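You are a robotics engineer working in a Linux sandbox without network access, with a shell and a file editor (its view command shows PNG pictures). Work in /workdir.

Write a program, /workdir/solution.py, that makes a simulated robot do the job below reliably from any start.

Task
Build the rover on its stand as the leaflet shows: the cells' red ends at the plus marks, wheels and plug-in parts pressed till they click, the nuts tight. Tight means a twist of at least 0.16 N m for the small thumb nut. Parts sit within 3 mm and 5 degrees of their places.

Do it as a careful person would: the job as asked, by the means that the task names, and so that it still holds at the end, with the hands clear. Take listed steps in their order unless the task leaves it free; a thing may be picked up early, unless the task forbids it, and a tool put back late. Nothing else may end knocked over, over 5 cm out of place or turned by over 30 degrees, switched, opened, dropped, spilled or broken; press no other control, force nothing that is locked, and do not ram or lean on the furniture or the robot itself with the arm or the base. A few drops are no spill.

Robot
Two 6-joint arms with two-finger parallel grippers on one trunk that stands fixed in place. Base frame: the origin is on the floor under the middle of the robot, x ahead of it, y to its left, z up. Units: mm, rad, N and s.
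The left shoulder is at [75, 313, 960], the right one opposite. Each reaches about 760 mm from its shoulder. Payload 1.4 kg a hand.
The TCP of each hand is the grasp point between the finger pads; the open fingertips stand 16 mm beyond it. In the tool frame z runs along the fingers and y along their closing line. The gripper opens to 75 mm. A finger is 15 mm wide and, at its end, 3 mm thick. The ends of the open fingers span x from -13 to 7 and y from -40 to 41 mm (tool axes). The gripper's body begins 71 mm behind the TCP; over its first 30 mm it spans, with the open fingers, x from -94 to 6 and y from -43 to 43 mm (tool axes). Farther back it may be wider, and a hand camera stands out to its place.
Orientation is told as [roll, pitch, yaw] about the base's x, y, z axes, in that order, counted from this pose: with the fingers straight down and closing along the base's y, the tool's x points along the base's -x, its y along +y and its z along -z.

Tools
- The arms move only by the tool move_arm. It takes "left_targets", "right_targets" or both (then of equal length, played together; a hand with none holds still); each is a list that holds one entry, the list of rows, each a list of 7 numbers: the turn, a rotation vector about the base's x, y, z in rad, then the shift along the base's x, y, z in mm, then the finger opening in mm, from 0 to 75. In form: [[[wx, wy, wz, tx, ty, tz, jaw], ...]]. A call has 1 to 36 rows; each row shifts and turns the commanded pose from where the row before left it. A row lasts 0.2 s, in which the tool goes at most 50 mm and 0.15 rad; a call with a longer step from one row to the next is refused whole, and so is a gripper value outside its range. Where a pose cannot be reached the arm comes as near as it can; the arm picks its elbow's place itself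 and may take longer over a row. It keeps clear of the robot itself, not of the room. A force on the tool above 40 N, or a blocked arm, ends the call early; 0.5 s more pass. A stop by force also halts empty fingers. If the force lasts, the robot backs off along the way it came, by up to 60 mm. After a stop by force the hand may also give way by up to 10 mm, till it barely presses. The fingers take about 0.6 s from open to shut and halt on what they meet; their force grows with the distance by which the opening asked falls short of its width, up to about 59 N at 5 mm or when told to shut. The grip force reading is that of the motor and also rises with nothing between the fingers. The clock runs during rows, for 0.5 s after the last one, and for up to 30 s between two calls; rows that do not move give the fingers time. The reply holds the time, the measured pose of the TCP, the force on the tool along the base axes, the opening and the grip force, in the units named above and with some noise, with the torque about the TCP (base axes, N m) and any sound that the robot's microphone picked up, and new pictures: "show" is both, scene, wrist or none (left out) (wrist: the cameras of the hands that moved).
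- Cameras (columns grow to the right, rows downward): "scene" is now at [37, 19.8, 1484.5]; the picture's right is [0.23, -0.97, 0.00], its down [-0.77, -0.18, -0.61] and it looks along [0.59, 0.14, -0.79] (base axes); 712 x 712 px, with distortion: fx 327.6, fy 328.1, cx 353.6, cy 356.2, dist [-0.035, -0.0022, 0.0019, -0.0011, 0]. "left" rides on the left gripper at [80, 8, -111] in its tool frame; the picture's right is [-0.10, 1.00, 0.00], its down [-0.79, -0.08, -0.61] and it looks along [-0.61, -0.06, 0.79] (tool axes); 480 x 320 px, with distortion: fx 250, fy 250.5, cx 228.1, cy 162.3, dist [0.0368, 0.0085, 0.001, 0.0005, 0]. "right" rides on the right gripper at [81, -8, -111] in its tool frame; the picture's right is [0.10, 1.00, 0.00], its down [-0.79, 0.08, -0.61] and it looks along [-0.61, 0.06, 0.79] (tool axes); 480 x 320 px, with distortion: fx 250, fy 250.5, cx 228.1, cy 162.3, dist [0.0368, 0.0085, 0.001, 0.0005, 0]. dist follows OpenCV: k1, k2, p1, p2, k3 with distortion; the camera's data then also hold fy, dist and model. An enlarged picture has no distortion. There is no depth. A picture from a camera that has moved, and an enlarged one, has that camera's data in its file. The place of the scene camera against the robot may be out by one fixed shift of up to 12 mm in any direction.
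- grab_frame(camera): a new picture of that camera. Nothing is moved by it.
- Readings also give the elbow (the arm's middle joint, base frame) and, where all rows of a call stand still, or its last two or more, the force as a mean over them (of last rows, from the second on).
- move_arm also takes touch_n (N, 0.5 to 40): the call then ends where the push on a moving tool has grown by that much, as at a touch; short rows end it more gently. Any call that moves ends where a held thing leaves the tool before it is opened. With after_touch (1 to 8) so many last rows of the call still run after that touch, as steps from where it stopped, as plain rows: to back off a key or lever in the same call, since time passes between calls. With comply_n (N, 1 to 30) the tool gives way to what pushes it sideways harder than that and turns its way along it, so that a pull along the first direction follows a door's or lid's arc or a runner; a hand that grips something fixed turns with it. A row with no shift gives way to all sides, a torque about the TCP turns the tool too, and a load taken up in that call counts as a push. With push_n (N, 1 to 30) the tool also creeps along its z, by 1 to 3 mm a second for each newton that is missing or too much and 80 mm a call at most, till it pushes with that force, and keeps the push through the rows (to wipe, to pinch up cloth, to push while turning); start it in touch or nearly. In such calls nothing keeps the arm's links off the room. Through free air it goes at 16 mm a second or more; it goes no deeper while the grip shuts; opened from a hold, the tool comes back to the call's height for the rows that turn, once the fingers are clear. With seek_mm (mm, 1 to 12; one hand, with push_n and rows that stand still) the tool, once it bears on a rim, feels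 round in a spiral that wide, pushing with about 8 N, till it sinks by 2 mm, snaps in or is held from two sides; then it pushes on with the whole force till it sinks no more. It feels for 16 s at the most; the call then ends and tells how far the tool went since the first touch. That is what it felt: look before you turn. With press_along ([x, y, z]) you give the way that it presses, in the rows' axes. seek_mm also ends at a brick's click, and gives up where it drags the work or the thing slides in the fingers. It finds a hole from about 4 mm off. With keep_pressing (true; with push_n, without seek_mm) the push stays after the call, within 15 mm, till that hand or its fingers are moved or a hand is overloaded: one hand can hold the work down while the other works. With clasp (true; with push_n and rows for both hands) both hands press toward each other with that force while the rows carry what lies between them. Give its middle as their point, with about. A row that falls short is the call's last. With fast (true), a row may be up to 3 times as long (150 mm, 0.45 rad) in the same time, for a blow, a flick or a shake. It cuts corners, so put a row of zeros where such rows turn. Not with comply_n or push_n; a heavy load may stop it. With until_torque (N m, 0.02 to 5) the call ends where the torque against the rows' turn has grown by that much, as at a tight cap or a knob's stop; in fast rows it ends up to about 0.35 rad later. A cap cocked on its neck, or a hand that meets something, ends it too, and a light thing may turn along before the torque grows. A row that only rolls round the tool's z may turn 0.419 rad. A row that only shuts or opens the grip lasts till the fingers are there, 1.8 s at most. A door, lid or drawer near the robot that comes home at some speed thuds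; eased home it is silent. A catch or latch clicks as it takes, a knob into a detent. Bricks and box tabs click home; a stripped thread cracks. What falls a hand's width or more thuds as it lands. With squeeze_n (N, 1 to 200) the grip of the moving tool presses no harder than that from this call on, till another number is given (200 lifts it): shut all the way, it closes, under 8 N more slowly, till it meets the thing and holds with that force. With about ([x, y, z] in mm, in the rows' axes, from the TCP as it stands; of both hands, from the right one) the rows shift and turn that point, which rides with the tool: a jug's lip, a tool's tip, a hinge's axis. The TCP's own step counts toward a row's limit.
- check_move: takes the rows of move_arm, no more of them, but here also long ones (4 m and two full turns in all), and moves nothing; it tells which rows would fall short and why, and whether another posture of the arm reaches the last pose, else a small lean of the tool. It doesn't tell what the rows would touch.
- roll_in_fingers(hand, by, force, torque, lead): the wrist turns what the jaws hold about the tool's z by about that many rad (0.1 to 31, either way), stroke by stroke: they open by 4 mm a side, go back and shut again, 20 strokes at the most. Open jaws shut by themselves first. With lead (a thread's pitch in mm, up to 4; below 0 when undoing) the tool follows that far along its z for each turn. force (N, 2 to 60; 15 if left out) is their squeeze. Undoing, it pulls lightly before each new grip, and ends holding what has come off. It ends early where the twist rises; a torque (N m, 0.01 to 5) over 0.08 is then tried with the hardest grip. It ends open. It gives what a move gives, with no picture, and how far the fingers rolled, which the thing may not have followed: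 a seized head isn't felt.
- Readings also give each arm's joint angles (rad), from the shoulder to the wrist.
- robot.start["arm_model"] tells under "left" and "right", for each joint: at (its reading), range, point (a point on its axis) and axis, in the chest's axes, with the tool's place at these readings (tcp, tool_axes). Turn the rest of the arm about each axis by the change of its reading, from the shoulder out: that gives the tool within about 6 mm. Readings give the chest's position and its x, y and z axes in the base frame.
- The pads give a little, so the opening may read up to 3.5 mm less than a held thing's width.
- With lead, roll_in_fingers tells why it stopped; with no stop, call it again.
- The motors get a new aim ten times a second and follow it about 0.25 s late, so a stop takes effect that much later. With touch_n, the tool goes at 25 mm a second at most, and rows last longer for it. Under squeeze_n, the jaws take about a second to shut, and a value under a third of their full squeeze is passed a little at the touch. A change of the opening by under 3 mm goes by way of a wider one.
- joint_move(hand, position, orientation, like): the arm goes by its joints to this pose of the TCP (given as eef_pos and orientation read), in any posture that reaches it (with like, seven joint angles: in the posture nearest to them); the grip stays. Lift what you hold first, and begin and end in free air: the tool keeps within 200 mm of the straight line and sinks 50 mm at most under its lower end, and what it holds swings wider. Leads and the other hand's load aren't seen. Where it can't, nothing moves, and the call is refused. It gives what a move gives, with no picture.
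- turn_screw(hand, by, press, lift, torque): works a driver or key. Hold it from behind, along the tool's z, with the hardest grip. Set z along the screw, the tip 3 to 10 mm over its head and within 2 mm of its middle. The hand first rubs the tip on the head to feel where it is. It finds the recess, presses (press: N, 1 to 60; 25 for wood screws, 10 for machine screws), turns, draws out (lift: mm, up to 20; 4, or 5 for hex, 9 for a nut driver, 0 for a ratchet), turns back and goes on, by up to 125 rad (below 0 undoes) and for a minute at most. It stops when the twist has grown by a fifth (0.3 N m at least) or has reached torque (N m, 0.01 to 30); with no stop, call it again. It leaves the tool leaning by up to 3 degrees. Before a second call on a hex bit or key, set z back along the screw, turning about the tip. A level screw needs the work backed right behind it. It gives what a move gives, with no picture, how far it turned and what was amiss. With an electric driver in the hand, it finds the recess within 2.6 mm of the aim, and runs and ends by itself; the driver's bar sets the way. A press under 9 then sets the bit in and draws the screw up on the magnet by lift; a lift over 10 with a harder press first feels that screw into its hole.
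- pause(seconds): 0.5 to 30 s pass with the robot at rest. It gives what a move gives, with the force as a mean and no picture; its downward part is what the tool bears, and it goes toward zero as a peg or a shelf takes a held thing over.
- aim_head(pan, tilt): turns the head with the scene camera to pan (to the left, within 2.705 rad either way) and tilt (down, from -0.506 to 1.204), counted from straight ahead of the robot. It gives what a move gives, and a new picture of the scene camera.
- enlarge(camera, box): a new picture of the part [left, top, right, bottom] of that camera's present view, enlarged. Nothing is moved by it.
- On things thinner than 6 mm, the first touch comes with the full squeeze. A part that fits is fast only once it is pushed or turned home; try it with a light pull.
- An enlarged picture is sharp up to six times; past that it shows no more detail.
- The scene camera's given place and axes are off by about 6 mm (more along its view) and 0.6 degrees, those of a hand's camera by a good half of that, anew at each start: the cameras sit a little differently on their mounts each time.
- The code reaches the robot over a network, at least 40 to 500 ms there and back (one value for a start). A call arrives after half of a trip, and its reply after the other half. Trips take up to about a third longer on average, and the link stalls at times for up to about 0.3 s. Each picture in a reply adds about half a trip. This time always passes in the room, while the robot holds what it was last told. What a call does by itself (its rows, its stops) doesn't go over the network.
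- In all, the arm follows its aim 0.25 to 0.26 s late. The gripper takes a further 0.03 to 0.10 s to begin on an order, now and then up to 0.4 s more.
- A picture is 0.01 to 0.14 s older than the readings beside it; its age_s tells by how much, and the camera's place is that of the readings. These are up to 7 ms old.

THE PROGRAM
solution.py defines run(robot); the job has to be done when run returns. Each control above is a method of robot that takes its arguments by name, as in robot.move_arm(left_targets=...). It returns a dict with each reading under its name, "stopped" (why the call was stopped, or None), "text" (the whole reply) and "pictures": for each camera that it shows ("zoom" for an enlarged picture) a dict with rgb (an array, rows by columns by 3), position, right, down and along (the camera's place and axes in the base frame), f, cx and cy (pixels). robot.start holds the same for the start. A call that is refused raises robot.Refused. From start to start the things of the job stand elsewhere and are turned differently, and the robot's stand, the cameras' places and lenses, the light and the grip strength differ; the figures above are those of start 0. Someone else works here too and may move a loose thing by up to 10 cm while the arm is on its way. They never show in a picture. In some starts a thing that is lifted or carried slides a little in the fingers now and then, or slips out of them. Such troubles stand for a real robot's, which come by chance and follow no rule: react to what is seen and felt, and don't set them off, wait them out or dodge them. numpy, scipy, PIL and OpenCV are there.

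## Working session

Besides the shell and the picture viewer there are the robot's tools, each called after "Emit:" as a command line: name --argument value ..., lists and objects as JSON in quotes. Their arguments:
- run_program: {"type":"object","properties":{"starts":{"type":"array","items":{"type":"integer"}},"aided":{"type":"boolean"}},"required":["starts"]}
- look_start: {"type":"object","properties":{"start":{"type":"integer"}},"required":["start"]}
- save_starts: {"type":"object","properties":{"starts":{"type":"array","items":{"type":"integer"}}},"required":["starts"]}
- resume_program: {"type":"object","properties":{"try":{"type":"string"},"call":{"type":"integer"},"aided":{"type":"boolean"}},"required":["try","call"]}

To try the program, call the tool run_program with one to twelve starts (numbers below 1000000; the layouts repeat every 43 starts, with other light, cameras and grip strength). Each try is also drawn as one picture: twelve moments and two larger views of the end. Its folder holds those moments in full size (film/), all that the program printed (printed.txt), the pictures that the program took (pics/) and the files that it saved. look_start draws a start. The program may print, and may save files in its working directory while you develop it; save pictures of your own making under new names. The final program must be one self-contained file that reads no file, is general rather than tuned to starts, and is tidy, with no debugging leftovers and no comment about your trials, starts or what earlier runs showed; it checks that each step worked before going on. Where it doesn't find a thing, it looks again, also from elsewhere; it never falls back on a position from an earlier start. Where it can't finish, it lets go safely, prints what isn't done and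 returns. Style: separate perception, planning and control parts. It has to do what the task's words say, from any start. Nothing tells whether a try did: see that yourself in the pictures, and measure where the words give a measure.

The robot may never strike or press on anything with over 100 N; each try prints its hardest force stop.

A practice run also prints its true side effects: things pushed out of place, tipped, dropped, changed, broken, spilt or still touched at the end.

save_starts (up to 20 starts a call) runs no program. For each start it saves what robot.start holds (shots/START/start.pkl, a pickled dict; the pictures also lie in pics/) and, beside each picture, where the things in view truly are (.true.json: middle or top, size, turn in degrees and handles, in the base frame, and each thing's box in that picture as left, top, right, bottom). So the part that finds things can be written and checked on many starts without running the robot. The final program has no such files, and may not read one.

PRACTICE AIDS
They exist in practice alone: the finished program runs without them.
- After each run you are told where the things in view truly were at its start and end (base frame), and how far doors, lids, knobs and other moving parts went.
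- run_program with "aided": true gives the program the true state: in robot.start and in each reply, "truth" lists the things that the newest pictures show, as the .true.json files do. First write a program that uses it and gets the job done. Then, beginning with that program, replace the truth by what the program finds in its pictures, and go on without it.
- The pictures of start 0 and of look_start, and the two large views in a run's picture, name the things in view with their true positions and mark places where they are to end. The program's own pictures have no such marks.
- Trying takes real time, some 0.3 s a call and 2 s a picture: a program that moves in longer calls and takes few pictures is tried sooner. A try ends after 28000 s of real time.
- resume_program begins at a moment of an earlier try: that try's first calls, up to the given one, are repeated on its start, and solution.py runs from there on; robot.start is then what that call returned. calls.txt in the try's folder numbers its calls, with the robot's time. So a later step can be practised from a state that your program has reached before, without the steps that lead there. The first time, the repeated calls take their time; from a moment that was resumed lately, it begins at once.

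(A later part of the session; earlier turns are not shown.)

Emit:
run_program --starts '[1,4,0,2,3,5,7,8,10,11,13,19]'

```text
start 1: the program ran to its end; ended at 457 s after 328 calls; force stops 0; side effects: none; picture: runs/020_start1/film.png
truly, at the start (base frame, mm): gear motor middle [378.0, 194.0, 762.0], turned -92.0 degrees; gear motor middle [222.0, -132.0, 762.0], turned -89.0 degrees; spacer middle [504.0, 308.0, 764.0], turned 8.0 degrees; spacer middle [335.0, 310.0, 764.0], turned -83.0 degrees; spacer middle [383.0, 269.0, 764.0], turned 7.0 degrees; rover deck middle [404.0, -236.0, 769.0], turned -90.0 degrees; rover cell middle [247.0, 302.0, 759.0], turned -91.0 degrees; rover cell middle [302.0, 301.0, 759.0], turned -91.0 degrees; ball caster middle [209.0, 134.0, 763.0], turned -45.0 degrees; drive wheel middle [384.0, 309.0, 778.0], turned 179.0 degrees; drive wheel middle [238.0, -258.0, 778.0], turned 180.0 degrees; small thumb nut middle [292.0, -103.0, 756.0], turned -90.0 degrees; small thumb nut middle [292.0, -163.0, 756.0], turned -90.0 degrees; small thumb nut middle [292.0, -223.0, 756.0], turned -90.0 degrees; control module middle [349.0, -113.0, 760.0], turned -90.0 degrees; distance sensor middle [407.0, -113.0, 767.0], turned -90.0 degrees
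truly, at the end (base frame, mm): gear motor middle [378.0, 194.0, 762.0], turned -91.0 degrees; gear motor middle [222.0, -132.0, 762.0], turned -89.0 degrees; spacer middle [504.0, 308.0, 764.0], turned 8.0 degrees; spacer middle [335.0, 310.0, 764.0], turned -83.0 degrees; spacer middle [383.0, 269.0, 764.0], turned 7.0 degrees; rover deck middle [404.0, -236.0, 769.0], turned -90.0 degrees; rover cell middle [335.0, 25.0, 784.0], turned -90.0 degrees; rover cell middle [370.0, 25.0, 784.0], turned -90.0 degrees; ball caster middle [209.0, 134.0, 763.0], turned -45.0 degrees; line sensor middle [478.0, 402.0, 750.0], turned -4.0 degrees; drive wheel middle [384.0, 309.0, 778.0], turned 179.0 degrees; drive wheel middle [238.0, -258.0, 778.0], turned 180.0 degrees; small thumb nut middle [292.0, -103.0, 756.0], turned -90.0 degrees; small thumb nut middle [292.0, -163.0, 756.0], turned -90.0 degrees; small thumb nut middle [292.0, -223.0, 756.0], turned -90.0 degrees; control module middle [349.0, -113.0, 760.0], turned -90.0 degrees
failed line sensor

start 4: the program ran to its end; ended at 173 s after 87 calls; force stops 0; side effects: rover eyes on the floor; picture: runs/020_start4/film.png
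truly, at the start (base frame, mm): gear motor middle [465.0, 115.0, 762.0], turned -91.0 degrees; gear motor middle [303.0, -235.0, 762.0], turned -90.0 degrees; spacer middle [529.0, 193.0, 764.0], turned -163.0 degrees; spacer middle [611.0, 219.0, 754.0], turned 125.0 degrees; spacer middle [565.0, 216.0, 764.0], turned -173.0 degrees; rover deck middle [481.0, -345.0, 769.0], turned -92.0 degrees; rover cell middle [331.0, 220.0, 759.0], turned -90.0 degrees; rover cell middle [386.0, 220.0, 759.0], turned -90.0 degrees; ball caster middle [610.0, -42.0, 753.0], turned 102.0 degrees; line sensor middle [279.0, 222.0, 755.0], turned 174.0 degrees; drive wheel middle [469.0, 230.0, 778.0], turned -180.0 degrees; drive wheel middle [315.0, -361.0, 778.0], turned 178.0 degrees; small thumb nut middle [374.0, -208.0, 756.0], turned -92.0 degrees; small thumb nut middle [372.0, -268.0, 756.0], turned -92.0 degrees; small thumb nut middle [370.0, -328.0, 756.0], turned -92.0 degrees; control module middle [267.0, -430.0, 751.0], turned -155.0 degrees
truly, at the end (base frame, mm): gear motor middle [465.0, 115.0, 763.0], turned 59.0 degrees; gear motor middle [303.0, -235.0, 762.0], turned -90.0 degrees; spacer middle [529.0, 193.0, 764.0], turned -163.0 degrees; spacer middle [611.0, 219.0, 754.0], turned 125.0 degrees; spacer middle [565.0, 216.0, 764.0], turned -173.0 degrees; rover deck middle [481.0, -345.0, 769.0], turned -92.0 degrees; rover cell middle [319.0, 224.0, 759.0], turned -173.0 degrees; rover cell middle [470.0, -75.0, 786.0], turned -90.0 degrees; ball caster middle [610.0, -42.0, 753.0], turned 102.0 degrees; line sensor middle [-134.0, 260.0, 7.0], turned 44.0 degrees; drive wheel middle [469.0, 230.0, 778.0], turned -180.0 degrees; drive wheel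 middle [315.0, -361.0, 778.0], turned 178.0 degrees; small thumb nut middle [374.0, -208.0, 756.0], turned -92.0 degrees; small thumb nut middle [372.0, -268.0, 756.0], turned -92.0 degrees; small thumb nut middle [370.0, -328.0, 756.0], turned -92.0 degrees; control module middle [267.0, -430.0, 751.0], turned -155.0 degrees
failed front cell

start 0: the program ran to its end; ended at 2443 s after 1481 calls; force stops 0; side effects: rover chassis tipped; picture: runs/020_start0/film.png
truly, at the start (base frame, mm): gear motor middle [578.0, 241.0, 762.0], turned -92.0 degrees; gear motor middle [430.0, -94.0, 762.0], turned -89.0 degrees; spacer middle [539.0, 327.0, 764.0], turned 66.0 degrees; spacer middle [617.0, 326.0, 764.0], turned -12.0 degrees; spacer middle [390.0, 364.0, 746.0], turned -93.0 degrees; rover deck middle [612.0, -198.0, 769.0], turned -90.0 degrees; rover cell middle [446.0, 350.0, 759.0], turned -91.0 degrees; rover cell middle [501.0, 348.0, 759.0], turned -91.0 degrees; ball caster middle [378.0, 35.0, 753.0], turned 147.0 degrees; line sensor middle [507.0, 223.0, 760.0], turned -91.0 degrees; drive wheel middle [584.0, 357.0, 778.0], turned 179.0 degrees; drive wheel middle [446.0, -220.0, 778.0], turned -180.0 degrees; small thumb nut middle [500.0, -65.0, 756.0], turned -90.0 degrees; small thumb nut middle [500.0, -125.0, 756.0], turned -90.0 degrees; small thumb nut middle [500.0, -185.0, 756.0], turned -90.0 degrees; control module middle [557.0, -75.0, 760.0], turned -90.0 degrees
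truly, at the end (base frame, mm): spacer middle [555.0, -96.0, 791.0], turned -145.0 degrees; rover deck middle [519.0, -46.0, 771.0], turned -86.0 degrees; ball caster middle [598.0, -47.0, 820.0], turned -52.0 degrees; line sensor middle [623.0, -46.0, 821.0], turned -87.0 degrees; drive wheel middle [494.0, 27.0, 801.0], turned 33.0 degrees; drive wheel middle [504.0, -126.0, 779.0], turned -157.0 degrees; small thumb nut middle [467.0, -160.0, 756.0], turned -76.0 degrees; orange t-shirt middle [568.0, -396.0, 792.0]; folded orange t-shirt middle [580.0, -403.0, 771.0], turned -89.0 degrees; folded orange t-shirt middle [588.0, -398.0, 750.0], turned -91.0 degrees
failed right nut

start 2: the program ran to its end; ended at 1932 s after 887 calls; force stops 0; side effects: none; picture: runs/020_start2/film.png
truly, at the start (base frame, mm): gear motor middle [452.0, 103.0, 762.0], turned -92.0 degrees; gear motor middle [336.0, -235.0, 762.0], turned -86.0 degrees; spacer middle [526.0, 188.0, 764.0], turned 86.0 degrees; spacer middle [559.0, 189.0, 764.0], turned 91.0 degrees; spacer middle [618.0, 197.0, 754.0], turned -73.0 degrees; rover deck middle [523.0, -329.0, 769.0], turned -87.0 degrees; rover cell middle [320.0, 211.0, 759.0], turned -91.0 degrees; rover cell middle [375.0, 210.0, 759.0], turned -91.0 degrees; ball caster middle [606.0, -19.0, 753.0], turned -17.0 degrees; line sensor middle [381.0, 85.0, 760.0], turned -91.0 degrees; drive wheel middle [458.0, 218.0, 778.0], turned 179.0 degrees; drive wheel middle [358.0, -359.0, 778.0], turned -177.0 degrees; small thumb nut middle [405.0, -202.0, 756.0], turned -87.0 degrees; small thumb nut middle [407.0, -262.0, 756.0], turned -87.0 degrees; small thumb nut middle [410.0, -322.0, 756.0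], turned -87.0 degrees; control module middle [462.0, -209.0, 760.0], turned -87.0 degrees
truly, at the end (base frame, mm): gear motor middle [506.0, -30.0, 788.0], turned 90.0 degrees; gear motor middle [506.0, -120.0, 788.0], turned 90.0 degrees; spacer middle [451.0, -125.0, 789.0], turned -39.0 degrees; spacer middle [542.0, -83.0, 789.0], turned -53.0 degrees; rover deck middle [487.0, -75.0, 810.0], turned -90.0 degrees; rover cell middle [435.0, -75.0, 784.0], turned -90.0 degrees; rover cell middle [470.0, -75.0, 784.0], turned -90.0 degrees; ball caster middle [402.0, -75.0, 773.0], turned -18.0 degrees; line sensor middle [377.0, -75.0, 776.0], turned -90.0 degrees; drive wheel middle [506.0, 2.0, 787.0], turned 180.0 degrees; drive wheel middle [506.0, -152.0, 787.0], turned 177.0 degrees; small thumb nut middle [537.0, -75.0, 814.0], turned -180.0 degrees; small thumb nut middle [451.0, -25.0, 814.0], turned -148.0 degrees; small thumb nut middle [451.0, -125.0, 814.0], turned 179.0 degrees; control module middle [487.0, -75.0, 821.0], turned -90.0 degrees; distance sensor middle [438.0, -75.0, 829.0], turned -90.0 degrees

start 3: the program ran to its end; ended at 179 s after 102 calls; force stops 0; side effects: none; picture: runs/020_start3/film.png
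truly, at the start (base frame, mm): gear motor middle [415.0, 165.0, 762.0], turned -91.0 degrees; gear motor middle [254.0, -188.0, 762.0], turned -88.0 degrees; spacer middle [555.0, 282.0, 754.0], turned -91.0 degrees; spacer middle [472.0, 277.0, 764.0], turned -118.0 degrees; spacer middle [500.0, 150.0, 764.0], turned -90.0 degrees; rover deck middle [438.0, -289.0, 769.0], turned -89.0 degrees; rover cell middle [281.0, 270.0, 759.0], turned -90.0 degrees; rover cell middle [336.0, 270.0, 759.0], turned -90.0 degrees; ball caster middle [232.0, 122.0, 753.0], turned 17.0 degrees; line sensor middle [345.0, 145.0, 760.0], turned -90.0 degrees; drive wheel middle [419.0, 280.0, 778.0], turned -180.0 degrees; drive wheel middle [272.0, -313.0, 778.0], turned -179.0 degrees; small thumb nut middle [324.0, -157.0, 756.0], turned -89.0 degrees; small thumb nut middle [325.0, -217.0, 756.0], turned -89.0 degrees; small thumb nut middle [326.0, -277.0, 756.0], turned -89.0 degrees; control module middle [381.0, -167.0, 760.0], turned -89.0 degrees
truly, at the end (base frame, mm): gear motor middle [415.0, 165.0, 762.0], turned -90.0 degrees; gear motor middle [254.0, -188.0, 762.0], turned -88.0 degrees; spacer middle [555.0, 282.0, 754.0], turned -91.0 degrees; spacer middle [472.0, 277.0, 764.0], turned -118.0 degrees; spacer middle [500.0, 150.0, 764.0], turned -90.0 degrees; rover deck middle [438.0, -289.0, 769.0], turned -89.0 degrees; rover cell middle [278.0, 271.0, 759.0], turned -90.0 degrees; rover cell middle [420.0, -25.0, 784.0], turned -90.0 degrees; ball caster middle [232.0, 122.0, 753.0], turned 17.0 degrees; line sensor middle [345.0, 145.0, 760.0], turned -90.0 degrees; drive wheel middle [419.0, 280.0, 778.0], turned -180.0 degrees; drive wheel middle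 [272.0, -313.0, 778.0], turned -179.0 degrees; small thumb nut middle [324.0, -157.0, 756.0], turned -89.0 degrees; small thumb nut middle [325.0, -217.0, 756.0], turned -89.0 degrees; small thumb nut middle [326.0, -277.0, 756.0], turned -89.0 degrees; control module middle [381.0, -167.0, 760.0], turned -89.0 degrees
failed front cell

start 5: the program ran to its end; ended at 434 s after 288 calls; force stops 0; side effects: none; picture: runs/020_start5/film.png
truly, at the start (base frame, mm): gear motor middle [399.0, 101.0, 762.0], turned -93.0 degrees; gear motor middle [312.0, -241.0, 762.0], turned -85.0 degrees; spacer middle [480.0, 195.0, 764.0], turned -127.0 degrees; spacer middle [425.0, 181.0, 764.0], turned 12.0 degrees; spacer middle [599.0, 199.0, 754.0], turned 112.0 degrees; rover deck middle [499.0, -335.0, 769.0], turned -87.0 degrees; rover cell middle [272.0, 214.0, 759.0], turned -93.0 degrees; rover cell middle [327.0, 211.0, 759.0], turned -93.0 degrees; ball caster middle [519.0, 47.0, 763.0], turned 106.0 degrees; line sensor middle [328.0, 86.0, 760.0], turned -93.0 degrees; drive wheel middle [409.0, 216.0, 778.0], turned 177.0 degrees; drive wheel middle [335.0, -366.0, 778.0], turned -177.0 degrees; small thumb nut middle [380.0, -208.0, 756.0], turned -87.0 degrees; small thumb nut middle [383.0, -268.0, 756.0], turned -87.0 degrees; small thumb nut middle [387.0, -328.0, 756.0], turned -87.0 degrees; control module middle [438.0, -215.0, 760.0], turned -87.0 degrees
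truly, at the end (base frame, mm): gear motor middle [456.0, -30.0, 788.0], turned 90.0 degrees; gear motor middle [456.0, -119.0, 788.0], turned 90.0 degrees; spacer middle [480.0, 195.0, 764.0], turned -127.0 degrees; spacer middle [425.0, 181.0, 764.0], turned 12.0 degrees; spacer middle [599.0, 199.0, 754.0], turned 112.0 degrees; rover deck middle [499.0, -335.0, 769.0], turned -87.0 degrees; rover cell middle [385.0, -74.0, 784.0], turned -90.0 degrees; rover cell middle [420.0, -74.0, 784.0], turned -90.0 degrees; ball caster middle [352.0, -74.0, 773.0], turned 26.0 degrees; line sensor middle [327.0, -74.0, 776.0], turned -90.0 degrees; drive wheel middle [456.0, 3.0, 787.0], turned 178.0 degrees; drive wheel middle [456.0, -151.0, 787.0], turned 175.0 degrees; small thumb nut middle [380.0, -208.0, 756.0], turned -87.0 degrees; small thumb nut middle [383.0, -268.0, 756.0], turned -87.0 degrees; small thumb nut middle [387.0, -328.0, 756.0], turned -87.0 degrees; control module middle [438.0, -215.0, 760.0], turned -87.0 degrees
failed rear spacer

start 7: the program ran to its end; ended at 2342 s after 1039 calls; force stops 0; side effects: none; picture: runs/020_start7/film.png
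truly, at the start (base frame, mm): gear motor middle [515.0, 165.0, 762.0], turned -90.0 degrees; gear motor middle [380.0, -194.0, 762.0], turned -88.0 degrees; spacer middle [613.0, 241.0, 764.0], turned -91.0 degrees; spacer middle [619.0, 280.0, 764.0], turned -24.0 degrees; spacer middle [600.0, 150.0, 764.0], turned -90.0 degrees; rover deck middle [562.0, -298.0, 769.0], turned -90.0 degrees; rover cell middle [381.0, 270.0, 759.0], turned -90.0 degrees; rover cell middle [436.0, 270.0, 759.0], turned -90.0 degrees; ball caster middle [637.0, 203.0, 763.0], turned -176.0 degrees; line sensor middle [445.0, 145.0, 760.0], turned -90.0 degrees; drive wheel middle [519.0, 280.0, 778.0], turned -180.0 degrees; drive wheel middle [396.0, -320.0, 778.0], turned -180.0 degrees; small thumb nut middle [450.0, -165.0, 756.0], turned -90.0 degrees; small thumb nut middle [450.0, -225.0, 756.0], turned -90.0 degrees; small thumb nut middle [450.0, -285.0, 756.0], turned -90.0 degrees; control module middle [507.0, -175.0, 760.0], turned -90.0 degrees
truly, at the end (base frame, mm): gear motor middle [555.0, -70.0, 787.0], turned 100.0 degrees; spacer middle [501.0, -75.0, 789.0], turned 65.0 degrees; rover deck middle [537.0, -25.0, 810.0], turned -90.0 degrees; rover cell middle [485.0, -25.0, 784.0], turned -90.0 degrees; ball caster middle [452.0, -25.0, 773.0], turned -174.0 degrees; line sensor middle [427.0, -25.0, 776.0], turned -90.0 degrees; drive wheel middle [556.0, 52.0, 787.0], turned 177.0 degrees; drive wheel middle [555.0, -102.0, 787.0], turned 0.0 degrees; small thumb nut middle [587.0, -25.0, 814.0], turned 133.0 degrees; small thumb nut middle [501.0, 25.0, 814.0], turned -131.0 degrees; small thumb nut middle [501.0, -75.0, 814.0], turned -169.0 degrees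; control module middle [537.0, -25.0, 821.0], turned -90.0 degrees; distance sensor middle [488.0, -25.0, 829.0], turned -90.0 degrees; beacon middle [579.0, -66.0, 826.0], turned -70.0 degrees; orange t-shirt middle [521.0, -497.0, 793.0]; folded orange t-shirt middle [530.0, -503.0, 771.0], turned -89.0 degrees

start 8: the program ran to its end; ended at 1695 s after 878 calls; force stops 0; side effects: none; picture: runs/020_start8/film.png
truly, at the start (base frame, mm): gear motor middle [515.0, 64.0, 762.0], turned -91.0 degrees; gear motor middle [378.0, -286.0, 762.0], turned -87.0 degrees; spacer middle [559.0, 139.0, 764.0], turned -93.0 degrees; spacer middle [503.0, 146.0, 764.0], turned 172.0 degrees; spacer middle [329.0, 160.0, 754.0], turned 174.0 degrees; rover deck middle [562.0, -385.0, 769.0], turned -88.0 degrees; rover cell middle [381.0, 170.0, 759.0], turned -90.0 degrees; rover cell middle [436.0, 170.0, 759.0], turned -90.0 degrees; ball caster middle [363.0, -59.0, 753.0], turned -104.0 degrees; line sensor middle [445.0, 45.0, 760.0], turned -90.0 degrees; drive wheel middle [519.0, 180.0, 778.0], turned -180.0 degrees; drive wheel middle [397.0, -411.0, 778.0], turned -178.0 degrees; small thumb nut middle [447.0, -255.0, 756.0], turned -88.0 degrees; small thumb nut middle [448.0, -315.0, 756.0], turned -88.0 degrees; small thumb nut middle [450.0, -375.0, 756.0], turned -88.0 degrees; control module middle [504.0, -263.0, 760.0], turned -88.0 degrees
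truly, at the end (base frame, mm): gear motor middle [555.0, -81.0, 788.0], turned 90.0 degrees; gear motor middle [556.0, -170.0, 788.0], turned 90.0 degrees; spacer middle [501.0, -75.0, 789.0], turned -100.0 degrees; spacer middle [586.0, -125.0, 789.0], turned 82.0 degrees; spacer middle [500.0, -175.0, 789.0], turned 119.0 degrees; rover deck middle [536.0, -125.0, 810.0], turned -90.0 degrees; rover cell middle [485.0, -125.0, 784.0], turned -90.0 degrees; rover cell middle [520.0, -125.0, 784.0], turned -90.0 degrees; ball caster middle [452.0, -125.0, 773.0], turned -111.0 degrees; line sensor middle [427.0, -125.0, 776.0], turned -90.0 degrees; drive wheel middle [555.0, -48.0, 787.0], turned 180.0 degrees; drive wheel middle [555.0, -203.0, 787.0], turned 174.0 degrees; small thumb nut middle [587.0, -125.0, 814.0], turned -67.0 degrees; small thumb nut middle [501.0, -75.0, 814.0], turned -90.0 degrees; small thumb nut middle [501.0, -175.0, 814.0], turned -105.0 degrees; control module middle [536.0, -125.0, 821.0], turned -90.0 degrees

start 10: the program ran to its end; ended at 1936 s after 1005 calls; force stops 0; side effects: none; picture: runs/020_start10/film.png
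truly, at the start (base frame, mm): gear motor middle [515.0, 165.0, 762.0], turned -91.0 degrees; gear motor middle [419.0, -185.0, 762.0], turned -90.0 degrees; spacer middle [326.0, 340.0, 754.0], turned 118.0 degrees; spacer middle [576.0, 249.0, 764.0], turned -35.0 degrees; rover deck middle [598.0, -293.0, 769.0], turned -92.0 degrees; rover cell middle [381.0, 270.0, 759.0], turned -90.0 degrees; rover cell middle [436.0, 270.0, 759.0], turned -90.0 degrees; ball caster middle [663.0, 159.0, 752.0], turned 79.0 degrees; line sensor middle [445.0, 145.0, 760.0], turned -90.0 degrees; drive wheel middle [519.0, 280.0, 778.0], turned -180.0 degrees; drive wheel middle [432.0, -311.0, 778.0], turned 178.0 degrees; small thumb nut middle [490.0, -157.0, 756.0], turned -92.0 degrees; small thumb nut middle [488.0, -217.0, 756.0], turned -92.0 degrees; small thumb nut middle [487.0, -277.0, 756.0], turned -92.0 degrees; control module middle [547.0, -169.0, 760.0], turned -92.0 degrees; distance sensor middle [605.0, -170.0, 767.0], turned -92.0 degrees
truly, at the end (base frame, mm): gear motor middle [557.0, -58.0, 790.0], turned -63.0 degrees; gear motor middle [545.0, -146.0, 785.0], turned 118.0 degrees; spacer middle [326.0, 340.0, 754.0], turned 118.0 degrees; spacer middle [576.0, 249.0, 764.0], turned -35.0 degrees; spacer middle [680.0, 281.0, 754.0], turned 11.0 degrees; rover deck middle [598.0, -293.0, 769.0], turned -92.0 degrees; rover cell middle [481.0, -92.0, 786.0], turned -97.0 degrees; rover cell middle [515.0, -97.0, 787.0], turned -98.0 degrees; ball caster middle [448.0, -88.0, 777.0], turned 45.0 degrees; line sensor middle [423.0, -84.0, 780.0], turned -98.0 degrees; drive wheel middle [535.0, 76.0, 756.0], turned 95.0 degrees; drive wheel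 middle [437.0, -357.0, 759.0], turned 70.0 degrees; small thumb nut middle [490.0, -157.0, 756.0], turned -92.0 degrees; small thumb nut middle [488.0, -217.0, 756.0], turned -92.0 degrees; small thumb nut middle [487.0, -277.0, 756.0], turned -92.0 degrees; control module middle [547.0, -169.0, 760.0], turned -92.0 degrees
failed right wheel

start 11: the program ran to its end; ended at 2244 s after 1259 calls; force stops 1, the hardest at 40 N; side effects: none; picture: runs/020_start11/film.png
truly, at the start (base frame, mm): gear motor middle [396.0, 254.0, 762.0], turned -92.0 degrees; gear motor middle [282.0, -81.0, 762.0], turned -87.0 degrees; spacer middle [543.0, 353.0, 746.0], turned -93.0 degrees; spacer middle [482.0, 298.0, 764.0], turned -91.0 degrees; spacer middle [407.0, 332.0, 764.0], turned -168.0 degrees; rover deck middle [466.0, -181.0, 769.0], turned -89.0 degrees; rover cell middle [264.0, 362.0, 759.0], turned -91.0 degrees; rover cell middle [319.0, 361.0, 759.0], turned -91.0 degrees; ball caster middle [279.0, 67.0, 753.0], turned 120.0 degrees; line sensor middle [325.0, 236.0, 760.0], turned -91.0 degrees; drive wheel middle [402.0, 369.0, 778.0], turned 179.0 degrees; drive wheel middle [300.0, -206.0, 778.0], turned -179.0 degrees; small thumb nut middle [351.0, -50.0, 756.0], turned -89.0 degrees; small thumb nut middle [352.0, -110.0, 756.0], turned -89.0 degrees; small thumb nut middle [353.0, -170.0, 756.0], turned -89.0 degrees; control module middle [408.0, -59.0, 760.0], turned -89.0 degrees
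truly, at the end (base frame, mm): gear motor middle [452.0, 142.0, 792.0], turned -175.0 degrees; gear motor middle [464.0, 54.0, 793.0], turned -168.0 degrees; spacer middle [543.0, 353.0, 746.0], turned -93.0 degrees; spacer middle [482.0, 298.0, 764.0], turned -91.0 degrees; spacer middle [408.0, 332.0, 764.0], turned -168.0 degrees; rover deck middle [466.0, -181.0, 769.0], turned -89.0 degrees; rover cell middle [387.0, 91.0, 784.0], turned -84.0 degrees; rover cell middle [422.0, 95.0, 784.0], turned -84.0 degrees; ball caster middle [354.0, 88.0, 773.0], turned -129.0 degrees; line sensor middle [329.0, 85.0, 777.0], turned -84.0 degrees; drive wheel middle [449.0, 178.0, 792.0], turned -179.0 degrees; drive wheel middle [291.0, -308.0, 768.0], turned 44.0 degrees; small thumb nut middle [351.0, -50.0, 756.0], turned -89.0 degrees; small thumb nut middle [352.0, -110.0, 756.0], turned -89.0 degrees; small thumb nut middle [353.0, -170.0, 756.0], turned -89.0 degrees; control module middle [408.0, -59.0, 760.0], turned -89.0 degrees
failed right wheel

start 13: the program ran to its end; ended at 2101 s after 1201 calls; force stops 0; side effects: none; picture: runs/020_start13/film.png
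truly, at the start (base frame, mm): gear motor middle [525.0, 101.0, 762.0], turned -91.0 degrees; gear motor middle [384.0, -243.0, 762.0], turned -85.0 degrees; spacer middle [612.0, 206.0, 764.0], turned -91.0 degrees; spacer middle [511.0, 184.0, 764.0], turned 31.0 degrees; spacer middle [693.0, 195.0, 754.0], turned -172.0 degrees; rover deck middle [572.0, -335.0, 769.0], turned -87.0 degrees; rover cell middle [393.0, 208.0, 759.0], turned -91.0 degrees; rover cell middle [448.0, 208.0, 759.0], turned -91.0 degrees; ball caster middle [312.0, 195.0, 753.0], turned 41.0 degrees; line sensor middle [455.0, 83.0, 760.0], turned -91.0 degrees; drive wheel middle [531.0, 217.0, 778.0], turned 179.0 degrees; drive wheel middle [408.0, -367.0, 778.0], turned -177.0 degrees; small thumb nut middle [452.0, -209.0, 756.0], turned -87.0 degrees; small thumb nut middle [456.0, -269.0, 756.0], turned -87.0 degrees; small thumb nut middle [460.0, -329.0, 756.0], turned -87.0 degrees; control module middle [510.0, -216.0, 760.0], turned -87.0 degrees
truly, at the end (base frame, mm): gear motor middle [556.0, -30.0, 787.0], turned 80.0 degrees; gear motor middle [556.0, -119.0, 788.0], turned 90.0 degrees; spacer middle [501.0, -125.0, 789.0], turned -155.0 degrees; spacer middle [587.0, -75.0, 789.0], turned -7.0 degrees; spacer middle [502.0, -25.0, 789.0], turned 134.0 degrees; rover deck middle [537.0, -75.0, 810.0], turned -90.0 degrees; rover cell middle [520.0, -75.0, 784.0], turned -90.0 degrees; rover cell middle [485.0, -75.0, 784.0], turned -90.0 degrees; ball caster middle [452.0, -75.0, 773.0], turned 152.0 degrees; line sensor middle [427.0, -74.0, 776.0], turned -90.0 degrees; drive wheel middle [556.0, 2.0, 787.0], turned 180.0 degrees; drive wheel middle [556.0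, -152.0, 787.0], turned 177.0 degrees; small thumb nut middle [587.0, -75.0, 814.0], turned 12.0 degrees; small thumb nut middle [501.0, -25.0, 814.0], turned 89.0 degrees; small thumb nut middle [501.0, -125.0, 814.0], turned -98.0 degrees; control module middle [510.0, -216.0, 760.0], turned -87.0 degrees
failed beacon

start 19: the program ran to its end; ended at 1781 s after 876 calls; force stops 0; side effects: none; picture: runs/020_start19/film.png
truly, at the start (base frame, mm): gear motor middle [512.0, 147.0, 762.0], turned -93.0 degrees; gear motor middle [393.0, -179.0, 762.0], turned -87.0 degrees; spacer middle [566.0, 229.0, 764.0], turned -166.0 degrees; spacer middle [350.0, 239.0, 764.0], turned -126.0 degrees; spacer middle [511.0, 230.0, 764.0], turned -149.0 degrees; rover deck middle [577.0, -279.0, 769.0], turned -89.0 degrees; rover cell middle [382.0, 257.0, 759.0], turned -92.0 degrees; rover cell middle [437.0, 255.0, 759.0], turned -92.0 degrees; ball caster middle [332.0, 10.0, 753.0], turned 55.0 degrees; line sensor middle [442.0, 130.0, 760.0], turned -92.0 degrees; drive wheel middle [520.0, 263.0, 778.0], turned 178.0 degrees; drive wheel middle [412.0, -304.0, 778.0], turned -179.0 degrees; small thumb nut middle [462.0, -148.0, 756.0], turned -89.0 degrees; small thumb nut middle [464.0, -208.0, 756.0], turned -89.0 degrees; small thumb nut middle [465.0, -268.0, 756.0], turned -89.0 degrees; control module middle [520.0, -157.0, 760.0], turned -89.0 degrees
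truly, at the end (base frame, mm): gear motor middle [556.0, -70.0, 787.0], turned 99.0 degrees; spacer middle [501.0, -75.0, 789.0], turned -69.0 degrees; rover deck middle [537.0, -25.0, 810.0], turned -90.0 degrees; rover cell middle [485.0, -25.0, 784.0], turned -90.0 degrees; ball caster middle [452.0, -25.0, 773.0], turned -76.0 degrees; line sensor middle [427.0, -25.0, 776.0], turned -90.0 degrees; drive wheel middle [556.0, 51.0, 787.0], turned 177.0 degrees; drive wheel middle [556.0, -103.0, 787.0], turned 0.0 degrees; small thumb nut middle [587.0, -25.0, 814.0], turned 139.0 degrees; small thumb nut middle [501.0, 25.0, 814.0], turned 62.0 degrees; small thumb nut middle [501.0, -75.0, 814.0], turned 55.0 degrees; control module middle [537.0, -25.0, 821.0], turned -90.0 degrees; distance sensor middle [488.0, -26.0, 829.0], turned -90.0 degrees; beacon middle [579.0, -66.0, 826.0], turned -79.0 degrees; orange t-shirt middle [520.0, -497.0, 793.0]; folded orange t-shirt middle [530.0, -503.0, 771.0], turned -89.0 degrees
```

```bash
cd /workdir; cat > dev/p.sh <<'E'
#!/bin/bash
# p.sh run start from to : log lines without good looks
awk -v a=$3 -v b=$4 '{n=$1; gsub(/\[/,"",n); if (n+0>=a && n+0<=b) print}' /workdir/runs/$(printf %03d $1)_start$2/log.txt | grep -v "  look [lr]" | cut -c1-${5:-160}
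E
cat > dev/s.sh <<'E'
#!/bin/bash
# s.sh run start : troubles and steps
grep -E "===|!!|FAST|levelled|Error|stopped in|pop|thud|crack" /workdir/runs/$(printf %03d $1)_start$2/log.txt | grep -v "torque grew" | sed 's/ cpu.*//' | cut -c1-${3:-130}
E
chmod +x dev/*.sh; for s in 4 3 5 1; do echo "---- $s"; dev/s.sh 20 $s | head -24; done
```

```text
---- 4
11 === surveyed t 6
28 === prepared t 62
56 FAST 0.10 0.98
61 === rear cell OK t 138
   [77 move_arm ] heard: thud, thud | stopped in row 8 (left hand): the held thing left the tool
77 !! front cell: the cell has slipped
87 !! front cell: no hand can get at the cell or its place
87 !! front cell: no hand can get at the cell or its place
87 !! front cell: no hand can get at the cell or its place
87 !! front cell: no hand can get at the cell or its place
87 !! front cell: no hand can get at the cell or its place
87 !! front cell: no hand can get at the cell or its place
87 !! front cell: no hand can get at the cell or its place
87 !! front cell: no hand can get at the cell or its place
87 !! front cell: no hand can get at the cell or its place
87 !! front cell: no hand can get at the cell or its place
87 !! front cell: no hand can get at the cell or its place
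87 !! front cell: no hand can get at the cell or its place
87 !! front cell: no hand can get at the cell or its place
87 === front cell FAILED t 169
87 === end t 169
---- 3
11 === surveyed t 6
28 === prepared t 56
57 === rear cell OK t 103
85 !! The cell has not gone in.
87 !! front cell: no place is found for the cell
   [91 move_arm {'touch_n': 5}] stopped in row 10 (left hand): touch
102 !! front cell: no hand can get at the cell or its place
102 !! front cell: no hand can get at the cell or its place
102 !! front cell: no hand can get at the cell or its place
102 !! front cell: no hand can get at the cell or its place
102 !! front cell: no hand can get at the cell or its place
102 !! front cell: no hand can get at the cell or its place
102 !! front cell: no hand can get at the cell or its place
102 !! front cell: no hand can get at the cell or its place
102 !! front cell: no hand can get at the cell or its place
102 !! front cell: no hand can get at the cell or its place
102 !! front cell: no hand can get at the cell or its place
102 !! front cell: no hand can get at the cell or its place
102 !! front cell: no hand can get at the cell or its place
102 === front cell FAILED t 175
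102 === end t 175
---- 5
13 === surveyed t 6
33 === prepared t 56
59 !! The cell has not gone in.
77 === rear cell OK t 122
106 === front cell OK t 162
138 === line sensor OK t 206
173 === caster OK t 255
205 === left motor OK t 296
232 === right motor OK t 326
259 === left wheel OK t 362
287 === right wheel OK t 399
287 !! rear spacer: no hand can get at the spacer or its place
287 !! rear spacer: no hand can get at the spacer or its place
287 !! rear spacer: no hand can get at the spacer or its place
287 !! rear spacer: no hand can get at the spacer or its place
287 !! rear spacer: no hand can get at the spacer or its place
287 !! rear spacer: no hand can get at the spacer or its place
287 !! rear spacer: no hand can get at the spacer or its place
287 !! rear spacer: no hand can get at the spacer or its place
287 !! rear spacer: no hand can get at the spacer or its place
287 !! rear spacer: no hand can get at the spacer or its place
287 !! rear spacer: no hand can get at the spacer or its place
287 !! rear spacer: no hand can get at the spacer or its place
287 !! rear spacer: no hand can get at the spacer or its place
---- 1
13 === surveyed t 9
47 === prepared t 109
76 === rear cell OK t 150
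102 !! The cell has not gone in.
116 === front cell OK t 208
121 !! line sensor: the line sensor is not where it was
139 !! line sensor: the line sensor is not where it was
171 !! line sensor: the line sensor is nowhere to be seen
194 !! line sensor: the fingers do not get round the line sensor
200 !! line sensor: the line sensor is not where it was
233 !! line sensor: the fingers do not get round the line sensor
239 !! line sensor: the line sensor is not where it was
262 !! line sensor: the line sensor is not where it was
284 !! line sensor: the fingers do not get round the line sensor
290 !! line sensor: the line sensor is not where it was
327 === line sensor FAILED t 453
328 === end t 457
```

```bash
cd /workdir; echo "--- 4"; dev/p.sh 20 4 28 87 | uniq; echo "--- 3"; dev/p.sh 20 3 57 102 | uniq; echo "--- 5"; dev/p.sh 20 5 0 33; echo "--- 1"; dev/p.sh 20 1 116 330 | grep -v "^[0-9]* found\|hold"
```

```text
--- 4
28 === prepared t 62 cpu 27 real 136
28 carry rear cell left cost 2.2 w18 +12 +6 (22, 0, 30, 0.28) (24, 9, 30, 0.27) from [393. 229. 762.]
33 locate cell <-0.6 -0.0 0.1 | -0.3 0.0 -0.7> True [0.70] 245
36 locate cell <-0.2 -0.0 -0.0 | -0.1 -0.8 -0.5> True [0.68] 254
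37 down <0.0 -0.3 0.1 | 0.2 -0.8 0.5>
38 shut 17.30 18 <-0.2 -0.2 -0.0 | -0.8 -1.7 -0.9> <-0.2 0.2 -0.2 | -1.0 -0.8 -1.4>
40 grasped <-0.0 0.0 0.1 | -0.2 -0.8 -0.2> 0.60 249
44   slid? <0.0 0.0 -0.0 | -0.0 -0.1 -0.1> 0.57 <-0.9 -0.0 -0.0 | -0.0 0.1 0.6> 0.68
44 hold <-0.1 -0.9 -0.1 | -0.1 0.1 -0.6> 0.68 266
47 hold <-0.0 0.0 -0.1 | 0.0 0.0 -0.0> 0.67 255
47 ready <-0.3 -0.1 0.0 | 0.2 0.4 -1.0>
48 probe 1.09 <0.1 0.3 0.0 | -1.5 0.8 10.4> 13.70
49 felt <0.0 0.1 -0.0 | 0.2 -0.5 7.1>
50 pushed 16 <-0.4 -0.3 -0.0 | 0.3 -0.9 -0.0>
51 felt <-0.7 0.0 -0.1 | 0.6 -0.5 -0.1>
52 pushed 21 <-0.4 0.0 -0.2 | -0.6 -2.5 -0.1>
53 felt <-0.5 -0.1 0.2 | 0.1 -0.8 -0.7>
54 pushed 26 <-0.5 -0.0 -0.2 | -0.8 -2.4 0.1>
56 FAST 0.10 0.98
57 pushed 18 <-0.5 0.3 0.1 | 0.2 -1.5 -1.3>
61 left <-0.7 -0.0 -0.0 | -0.1 -1.7 0.6> 0.79 187
61 === rear cell OK t 138 cpu 40 real 296
61 carry front cell left cost 0.9 w18 +12 +8 (14, 0, 37, 0.3) (17, 9, 37, 0.29) from [338. 228. 762.]
66 locate cell <-0.4 -0.0 0.0 | -0.4 0.1 -0.4> True [0.69] 244
69 locate cell <-0.3 -0.0 0.1 | -0.2 -0.3 -0.5> True [0.65] 249
71 down <0.1 0.2 -0.1 | -1.7 0.1 -1.6>
73 shut 17.00 18 <-0.2 0.0 0.1 | 0.1 -0.5 1.0> <-0.1 -0.1 -0.0 | -0.2 -1.1 0.9>
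75 grasped <0.1 0.0 -0.1 | 0.0 -0.4 -0.2> 0.64 225
   [77 move_arm ] heard: thud, thud | stopped in row 8 (left hand): the held thing left the tool
77 !! front cell: the cell has slipped
87 found cell [329.7 234.6 751.5] 0.99 False 1.43
87 !! front cell: no hand can get at the cell or its place
87 === front cell FAILED t 169 cpu 68 real 398
87 === end t 169 cpu 68 real 398
--- 3
57 left <-1.1 -0.0 0.3 | -0.2 -0.3 0.1> 0.79 196
57 === rear cell OK t 103 cpu 30 real 235
57 carry front cell left cost 0.0 w18 +12 +14 (0, 0, 52, 0.32) (0, 0, 52, 0.26) from [276. 276. 768.]
62 locate cell <-0.1 -0.0 -0.1 | -0.1 0.3 0.1> True [0.65] 236
65 locate cell <-0.1 -0.0 -0.3 | 0.0 -0.1 -0.1> True [0.61] 258
67 down <0.2 0.4 -0.1 | -1.1 0.3 -1.2>
70 shut 16.90 18 <-0.1 0.2 -0.0 | 0.3 -0.1 -1.1> <-0.1 0.2 0.1 | -0.5 0.1 -0.5>
72 grasped <-0.3 -0.0 0.3 | -0.3 -0.1 -0.2> 0.61 216
76   slid? <-0.0 -0.0 -0.1 | -0.1 -0.0 0.1> 0.59 <-0.4 0.1 0.0 | 0.1 0.5 1.6> 0.62
76 hold <0.1 -0.4 -0.0 | 0.5 0.1 -1.6> 0.62 216
79   slid? <0.1 0.0 0.2 | 0.0 -0.0 -0.0> 0.56 <1.8 0.0 0.1 | 0.1 1.1 1.0> 0.56
79 hold <0.0 1.8 -0.1 | 1.1 0.1 -1.0> 0.56 221
83 ready <-0.0 -0.1 0.1 | 0.5 -0.2 1.0>
84 probe 1.87 <-0.3 -0.2 -0.1 | 0.3 -0.4 15.0> 13.70
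85 felt <-0.3 0.1 0.2 | 1.4 -0.2 15.5>
85 !! The cell has not gone in.
87 !! front cell: no place is found for the cell
   [91 move_arm {'touch_n': 5}] stopped in row 10 (left hand): touch
102 found cell [276.9 280.9 757.9] 0.99 False 1.45
102 !! front cell: no hand can get at the cell or its place
102 === front cell FAILED t 175 cpu 73 real 436
102 === end t 175 cpu 73 real 436
--- 5
13 found caster [522.9 50.5 758.9] 1.00 True 1.67
13 found spacer [594.0 202.4 759.9] 1.00 True 1.42
13 found spacer [419.9 182.6 769.8] 1.00 True 1.27
13 === surveyed t 6 cpu 13 real 57
33 found spacer [614.6 -5.2 751.9] -0.00 True 1.00
33 === prepared t 56 cpu 22 real 128
33 carry rear cell left cost 0.7 w18 +12 +8 (14, 0, 37, 0.31) (15, 0, 37, 0.2) from [322. 212. 765.]
--- 1
116 left <-1.5 0.0 -0.3 | -0.2 -0.5 0.2> 0.68 188
116 === front cell OK t 208 cpu 51 real 407
116 carry line sensor left cost 6.4 w46 +12 +6 (14, 0, 67, 0.32) (15, 0, 67, 0.31) from [167. 376. 755.]
121 locate line sensor <0.0 0.0 0.0 | 0.0 0.0 0.0> True [0.00] 0
121 !! line sensor: the line sensor is not where it was
134 carry line sensor left cost 7.1 w46 +12 +14 (15, 0, 67, 0.32) (15, 0, 67, 0.31) from [167. 375. 755.]
139 locate line sensor <0.0 0.1 -1.5 | 2.7 0.5 0.0> True [0.28] 192
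139 !! line sensor: the line sensor is not where it was
171 !! line sensor: the line sensor is nowhere to be seen
184 carry line sensor left cost 7.9 w46 +8 +12 (38, 0, 86, 0.32) (37, 0, 86, 0.25) from [167. 375. 755.] -> [432. 409. 755.]
189 locate line sensor <0.0 -0.7 -0.1 | 0.3 0.1 -0.2> True [0.85 0.84 0.51] 311
192 locate line sensor <-0.5 0.3 0.2 | -0.2 -0.1 -0.3> True [0.84] 340
194 down <-0.2 -0.2 -0.1 | 5.0 0.3 4.6>
194 !! line sensor: the fingers do not get round the line sensor
195 carry line sensor left cost 9.3 w46 +12 +14 (15, 0, 67, 0.32) (15, 0, 67, 0.31) from [167. 375. 754.]
200 locate line sensor <0.0 -0.0 -0.1 | -0.3 0.0 -0.0> True [0.00] 57
200 !! line sensor: the line sensor is not where it was
213 carry line sensor left cost 9.3 w46 +12 +12 (37, 0, 86, 0.32) (37, 0, 86, 0.22) from [167. 375. 755.] -> [472. 409. 755.]
218 locate line sensor <-0.0 -0.6 0.6 | 0.1 0.0 -0.1> True [0.85 0.84 0.55] 309
218 carry line sensor left cost 9.8 w46 +8 +12 (37, 0, 86, 0.32) (37, 0, 86, 0.22) from [167. 375. 754.] -> [472. 409. 755.]
223 locate line sensor <-0.2 -0.2 -0.0 | 0.3 -0.0 0.1> True [0.84] 304
223 carry line sensor left cost 9.7 w46 +12 +12 (37, 0, 86, 0.32) (37, 0, 86, 0.22) from [167. 375. 755.] -> [472. 409. 755.]
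228 locate line sensor <-0.1 -0.1 -0.0 | -0.2 -0.1 0.2> True [0.84] 304
231 locate line sensor <-0.3 2.5 0.1 | -0.8 -0.2 -0.4> True [0.95] 337
233 down <-0.5 -0.2 -0.1 | 4.0 0.6 4.4>
233 !! line sensor: the fingers do not get round the line sensor
234 carry line sensor left cost 10.3 w46 +12 +14 (9, 0, 61, 0.32) (7, 0, 59, 0.32) from [166. 375. 754.]
239 locate line sensor <0.0 0.0 0.0 | 0.0 0.0 0.0> True [0.00] 0
239 !! line sensor: the line sensor is not where it was
252 carry line sensor left cost 11.4 w46 +5 +12 (37, 0, 86, 0.32) (37, 0, 86, 0.22) from [167. 375. 755.] -> [432. 409. 755.]
257 locate line sensor <-0.3 -0.5 -0.2 | 0.4 -0.0 0.2> True [0.82 0.83 0.50] 311
257 carry line sensor left cost 11.5 w46 +12 +6 (14, 0, 67, 0.32) (15, 0, 67, 0.31) from [167. 375. 755.]
262 locate line sensor <0.0 0.0 0.0 | 0.0 0.0 0.0> True [0.00] 0
262 !! line sensor: the line sensor is not where it was
275 carry line sensor left cost 11.5 w46 +5 +12 (37, 0, 86, 0.32) (37, 0, 86, 0.21) from [167. 375. 755.] -> [432. 409. 755.]
280 locate line sensor <-0.1 -0.4 0.1 | -0.1 -0.2 0.1> True [0.84 0.84 0.51] 311
283 locate line sensor <-0.4 0.6 -0.1 | -0.2 -0.1 -0.1> True [0.84] 341
284 down <-0.6 -0.3 -0.1 | 4.4 -0.1 4.9>
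284 !! line sensor: the fingers do not get round the line sensor
285 carry line sensor left cost 12.6 w46 +12 +14 (7, 0, 60, 0.32) (7, 0, 59, 0.32) from [167. 375. 755.]
290 locate line sensor <0.0 0.0 0.0 | 0.0 0.0 0.0> True [0.00] 0
290 !! line sensor: the line sensor is not where it was
303 carry line sensor left cost 12.8 w46 +12 +12 (22, 0, 74, 0.32) (22, 0, 74, 0.29) from [167. 375. 755.] -> [472. 409. 755.]
308 locate line sensor <-0.1 0.8 0.4 | -1.1 -0.4 0.7> True [0.98 0.98 0.66 0.34 0.38 0.41] 327
311 locate line sensor <0.0 -0.4 -0.4 | 1.0 0.3 0.3> True [0.61] 355
313 down <-0.1 0.0 0.2 | -0.4 0.1 -0.0>
314 shut 45.00 46 <-0.1 0.4 0.1 | -1.2 -0.0 -0.6> <-0.1 0.4 -0.1 | -0.9 -0.1 -0.5>
316 grasped <0.0 0.0 0.0 | 0.0 0.0 0.0> 0.00 0
327 left <-0.1 -0.2 -3.8 | -1.0 -2.2 0.2> 0.96 302
327 === line sensor FAILED t 453 cpu 133 real 964
328 === end t 457 cpu 134 real 968
```

```bash
cd /workdir; for s in 0 10 11 13; do echo "---- $s"; dev/s.sh 20 $s | awk '{k=$0; sub(/^ *\[?[0-9]+ /,"",k); if (k==p) c++; else {if (c) print "     x" c+1; c=0; print}; p=k}' | head -48; done
```

```text
---- 0
11 === surveyed t 6
28 === prepared t 45
58 === rear cell OK t 81
84 === front cell OK t 117
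112 === line sensor OK t 150
143 !! The caster has not gone in.
     x4
237 !! caster: the caster has not stayed where it was put
243 !! caster: the caster is not where it was
282 === caster OK t 448
   [327 move_arm ] stopped in row 8 (left hand): the held thing left the tool
327 !! left motor: the motor has slipped
370 !! The motor has not gone in.
     x3
435 === left motor OK t 631
465 === right motor OK t 666
498 === left wheel OK t 716
529 === right wheel OK t 757
553 !! The spacer has not gone in.
     x6
683 === rear spacer OK t 985
715 === left spacer OK t 1043
752 === right spacer OK t 1096
786 === deck OK t 1141
818 !! The nut has not gone in.
     x3
876 FAST 5.74 6.15
988 === rear nut OK t 1539
1086 === left nut OK t 1789
1118 !! right nut: the right hand's camera does not make out the bench
   [1123 move_arm {'touch_n': 5}] stopped in row 12 (right hand): touch
1153 !! right nut: the right hand's camera does not make out the bench
   [1157 move_arm {'touch_n': 5}] stopped in row 2 (right hand): touch
1185 !! right nut: the right hand's camera does not make out the bench
   [1189 move_arm {'touch_n': 5}] stopped in row 9 (right hand): touch
1216 !! right nut: the right hand's camera does not make out the bench
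   [1220 move_arm {'touch_n': 5}] stopped in row 8 (right hand): touch
1250 !! right nut: the right hand's camera does not make out the bench
   [1254 move_arm {'touch_n': 5}] stopped in row 10 (right hand): touch
1284 !! right nut: the right hand's camera does not make out the bench
   [1288 move_arm {'touch_n': 5}] stopped in row 4 (right hand): touch
1310 !! right nut: the nut is not where it was
     x3
1384 !! right nut: the nut is nowhere to be seen
     x2
1429 !! right nut: the nut is not where it was
     x2
1480 !! right nut: the nut is nowhere to be seen
---- 10
11 === surveyed t 6
28 === prepared t 51
62 FAST 1.70 0.19
67 === rear cell OK t 137
97 === front cell OK t 186
124 === line sensor OK t 227
166 !! caster: the left hand's camera does not make out the bench
   [170 move_arm {'touch_n': 5}] stopped in row 9 (left hand): touch
198 !! caster: the left hand's camera does not make out the bench
     x2
   [236 move_arm {'touch_n': 5}] stopped in row 11 (left hand): touch
263 !! caster: the left hand's camera does not make out the bench
   [267 move_arm {'touch_n': 5}] stopped in row 10 (left hand): touch
296 !! caster: the left hand's camera does not make out the bench
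   [300 move_arm {'touch_n': 5}] stopped in row 10 (left hand): touch
328 !! caster: the left hand's camera does not make out the bench
   [332 move_arm {'touch_n': 5}] stopped in row 9 (left hand): touch
362 !! caster: the left hand's camera does not make out the bench
   [366 move_arm {'touch_n': 5}] stopped in row 9 (left hand): touch
399 !! caster: the caster has not stayed where it was put
401 !! caster: the robot's body is in the way
420 !! caster: the right hand's camera does not make out the bench
   [425 move_arm {'touch_n': 5}] stopped in row 10 (right hand): touch
454 !! caster: the right hand's camera does not make out the bench
526 === caster OK t 1006
560 === left motor OK t 1059
597 === right motor OK t 1118
   [626 move_arm ] heard: pop
632 FAST -1.26 5.33
645 levelled False
645 === left wheel OK t 1226
665 !! right wheel: the right hand's camera does not make out the bench
   [669 move_arm {'touch_n': 5}] stopped in row 10 (right hand): touch
696 !! right wheel: the left hand's camera does not make out the bench
     x3
   [764 move_arm {'touch_n': 5}] stopped in row 2 (left hand): touch
800 !! right wheel: the left hand's camera does not make out the bench
   [804 move_arm {'touch_n': 5}] stopped in row 7 (left hand): touch
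836 !! right wheel: the left hand's camera does not make out the bench
   [841 move_arm {'touch_n': 5}] stopped in row 3 (left hand): touch
875 !! right wheel: the left hand's camera does not make out the bench
   [879 move_arm {'touch_n': 5}] stopped in row 2 (left hand): touch
905 !! right wheel: the left hand's camera does not make out the bench
   [909 move_arm {'touch_n': 5}] stopped in row 2 (left hand): touch
935 !! right wheel: the right hand's camera does not make out the bench
   [939 move_arm {'touch_n': 5}] stopped in row 8 (right hand): touch
967 !! right wheel: the right hand's camera does not make out the bench
   [971 move_arm {'touch_n': 5}] stopped in row 7 (right hand): touch
---- 11
11 === surveyed t 4
28 === prepared t 53
53 === rear cell OK t 93
80 === front cell OK t 134
111 === line sensor OK t 180
141 !! The caster has not gone in.
     x4
215 !! caster: the caster is not where it was
233 !! caster: the caster has been moved
247 !! caster: the caster is not where it was
   [282 move_arm ] stopped in row 8 (left hand): the force on the tool passed its limit at 40 N (the readings are from after the s
288 !! The caster has not gone in.
     x3
339 !! caster: the caster has not stayed where it was put
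349 !! caster: the caster has been moved
377 !! caster: the left arm was stopped: the pose is out of reach
   [379 move_arm ] heard: pop
   [381 move_arm {'touch_n': 5}] stopped in row 8 (left hand): touch
418 !! caster: the left arm was stopped: the pose is out of reach
   [422 move_arm {'touch_n': 5}] stopped in row 8 (left hand): touch
462 !! caster: the right hand's camera does not make out the bench
   [466 move_arm {'touch_n': 5}] stopped in row 9 (right hand): touch
515 === caster OK t 971
546 === left motor OK t 1020
580 === right motor OK t 1068
609 === left wheel OK t 1114
   [643 move_arm ] heard: pop
653 levelled False
653 !! right wheel: the wheel has not stayed where it was put
682 !! The wheel has not gone in.
     x4
732 !! right wheel: the wheel has not stayed where it was put
763 !! The wheel has not gone in.
     x4
821 !! right wheel: the wheel has not stayed where it was put
848 !! The wheel has not gone in.
     x12
1078 !! right wheel: the wheel has not stayed where it was put
1109 !! The wheel has not gone in.
1114 !! right wheel: the right hand's camera does not make out the bench
   [1119 move_arm {'touch_n': 5}] stopped in row 12 (right hand): touch
1135 !! right wheel: the wheel is not where it was
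1162 !! right wheel: the left hand's camera does not make out the bench
   [1167 move_arm {'touch_n': 5}] stopped in row 22 (left hand): touch
1183 !! right wheel: the wheel is not where it was
     x3
1251 !! right wheel: the left hand's camera does not make out the bench
   [1256 move_arm {'touch_n': 5}] heard: pop | stopped in row 20 (left hand): touch
---- 13
17 === surveyed t 12
34 === prepared t 52
59 !! The cell has not gone in.
     x4
103 !! rear cell: no place is found for the cell
   [107 move_arm {'touch_n': 5}] stopped in row 10 (left hand): touch
141 !! The cell has not gone in.
157 === rear cell OK t 241
183 !! The cell has not gone in.
202 === front cell OK t 313
231 === line sensor OK t 351
   [259 move_arm ] heard: pop
263 !! The caster has not gone in.
282 === caster OK t 447
318 === left motor OK t 499
349 === right motor OK t 539
379 === left wheel OK t 577
407 === right wheel OK t 614
436 !! The spacer has not gone in.
     x4
527 === rear spacer OK t 792
560 === left spacer OK t 832
588 !! The spacer has not gone in.
     x3
629 === right spacer OK t 930
664 === deck OK t 978
775 === rear nut OK t 1239
874 === left nut OK t 1469
959 === right nut OK t 1705
965 !! beacon: the beacon is not where it was
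     x14
1200 === beacon FAILED t 2092
1201 === end t 2100
```

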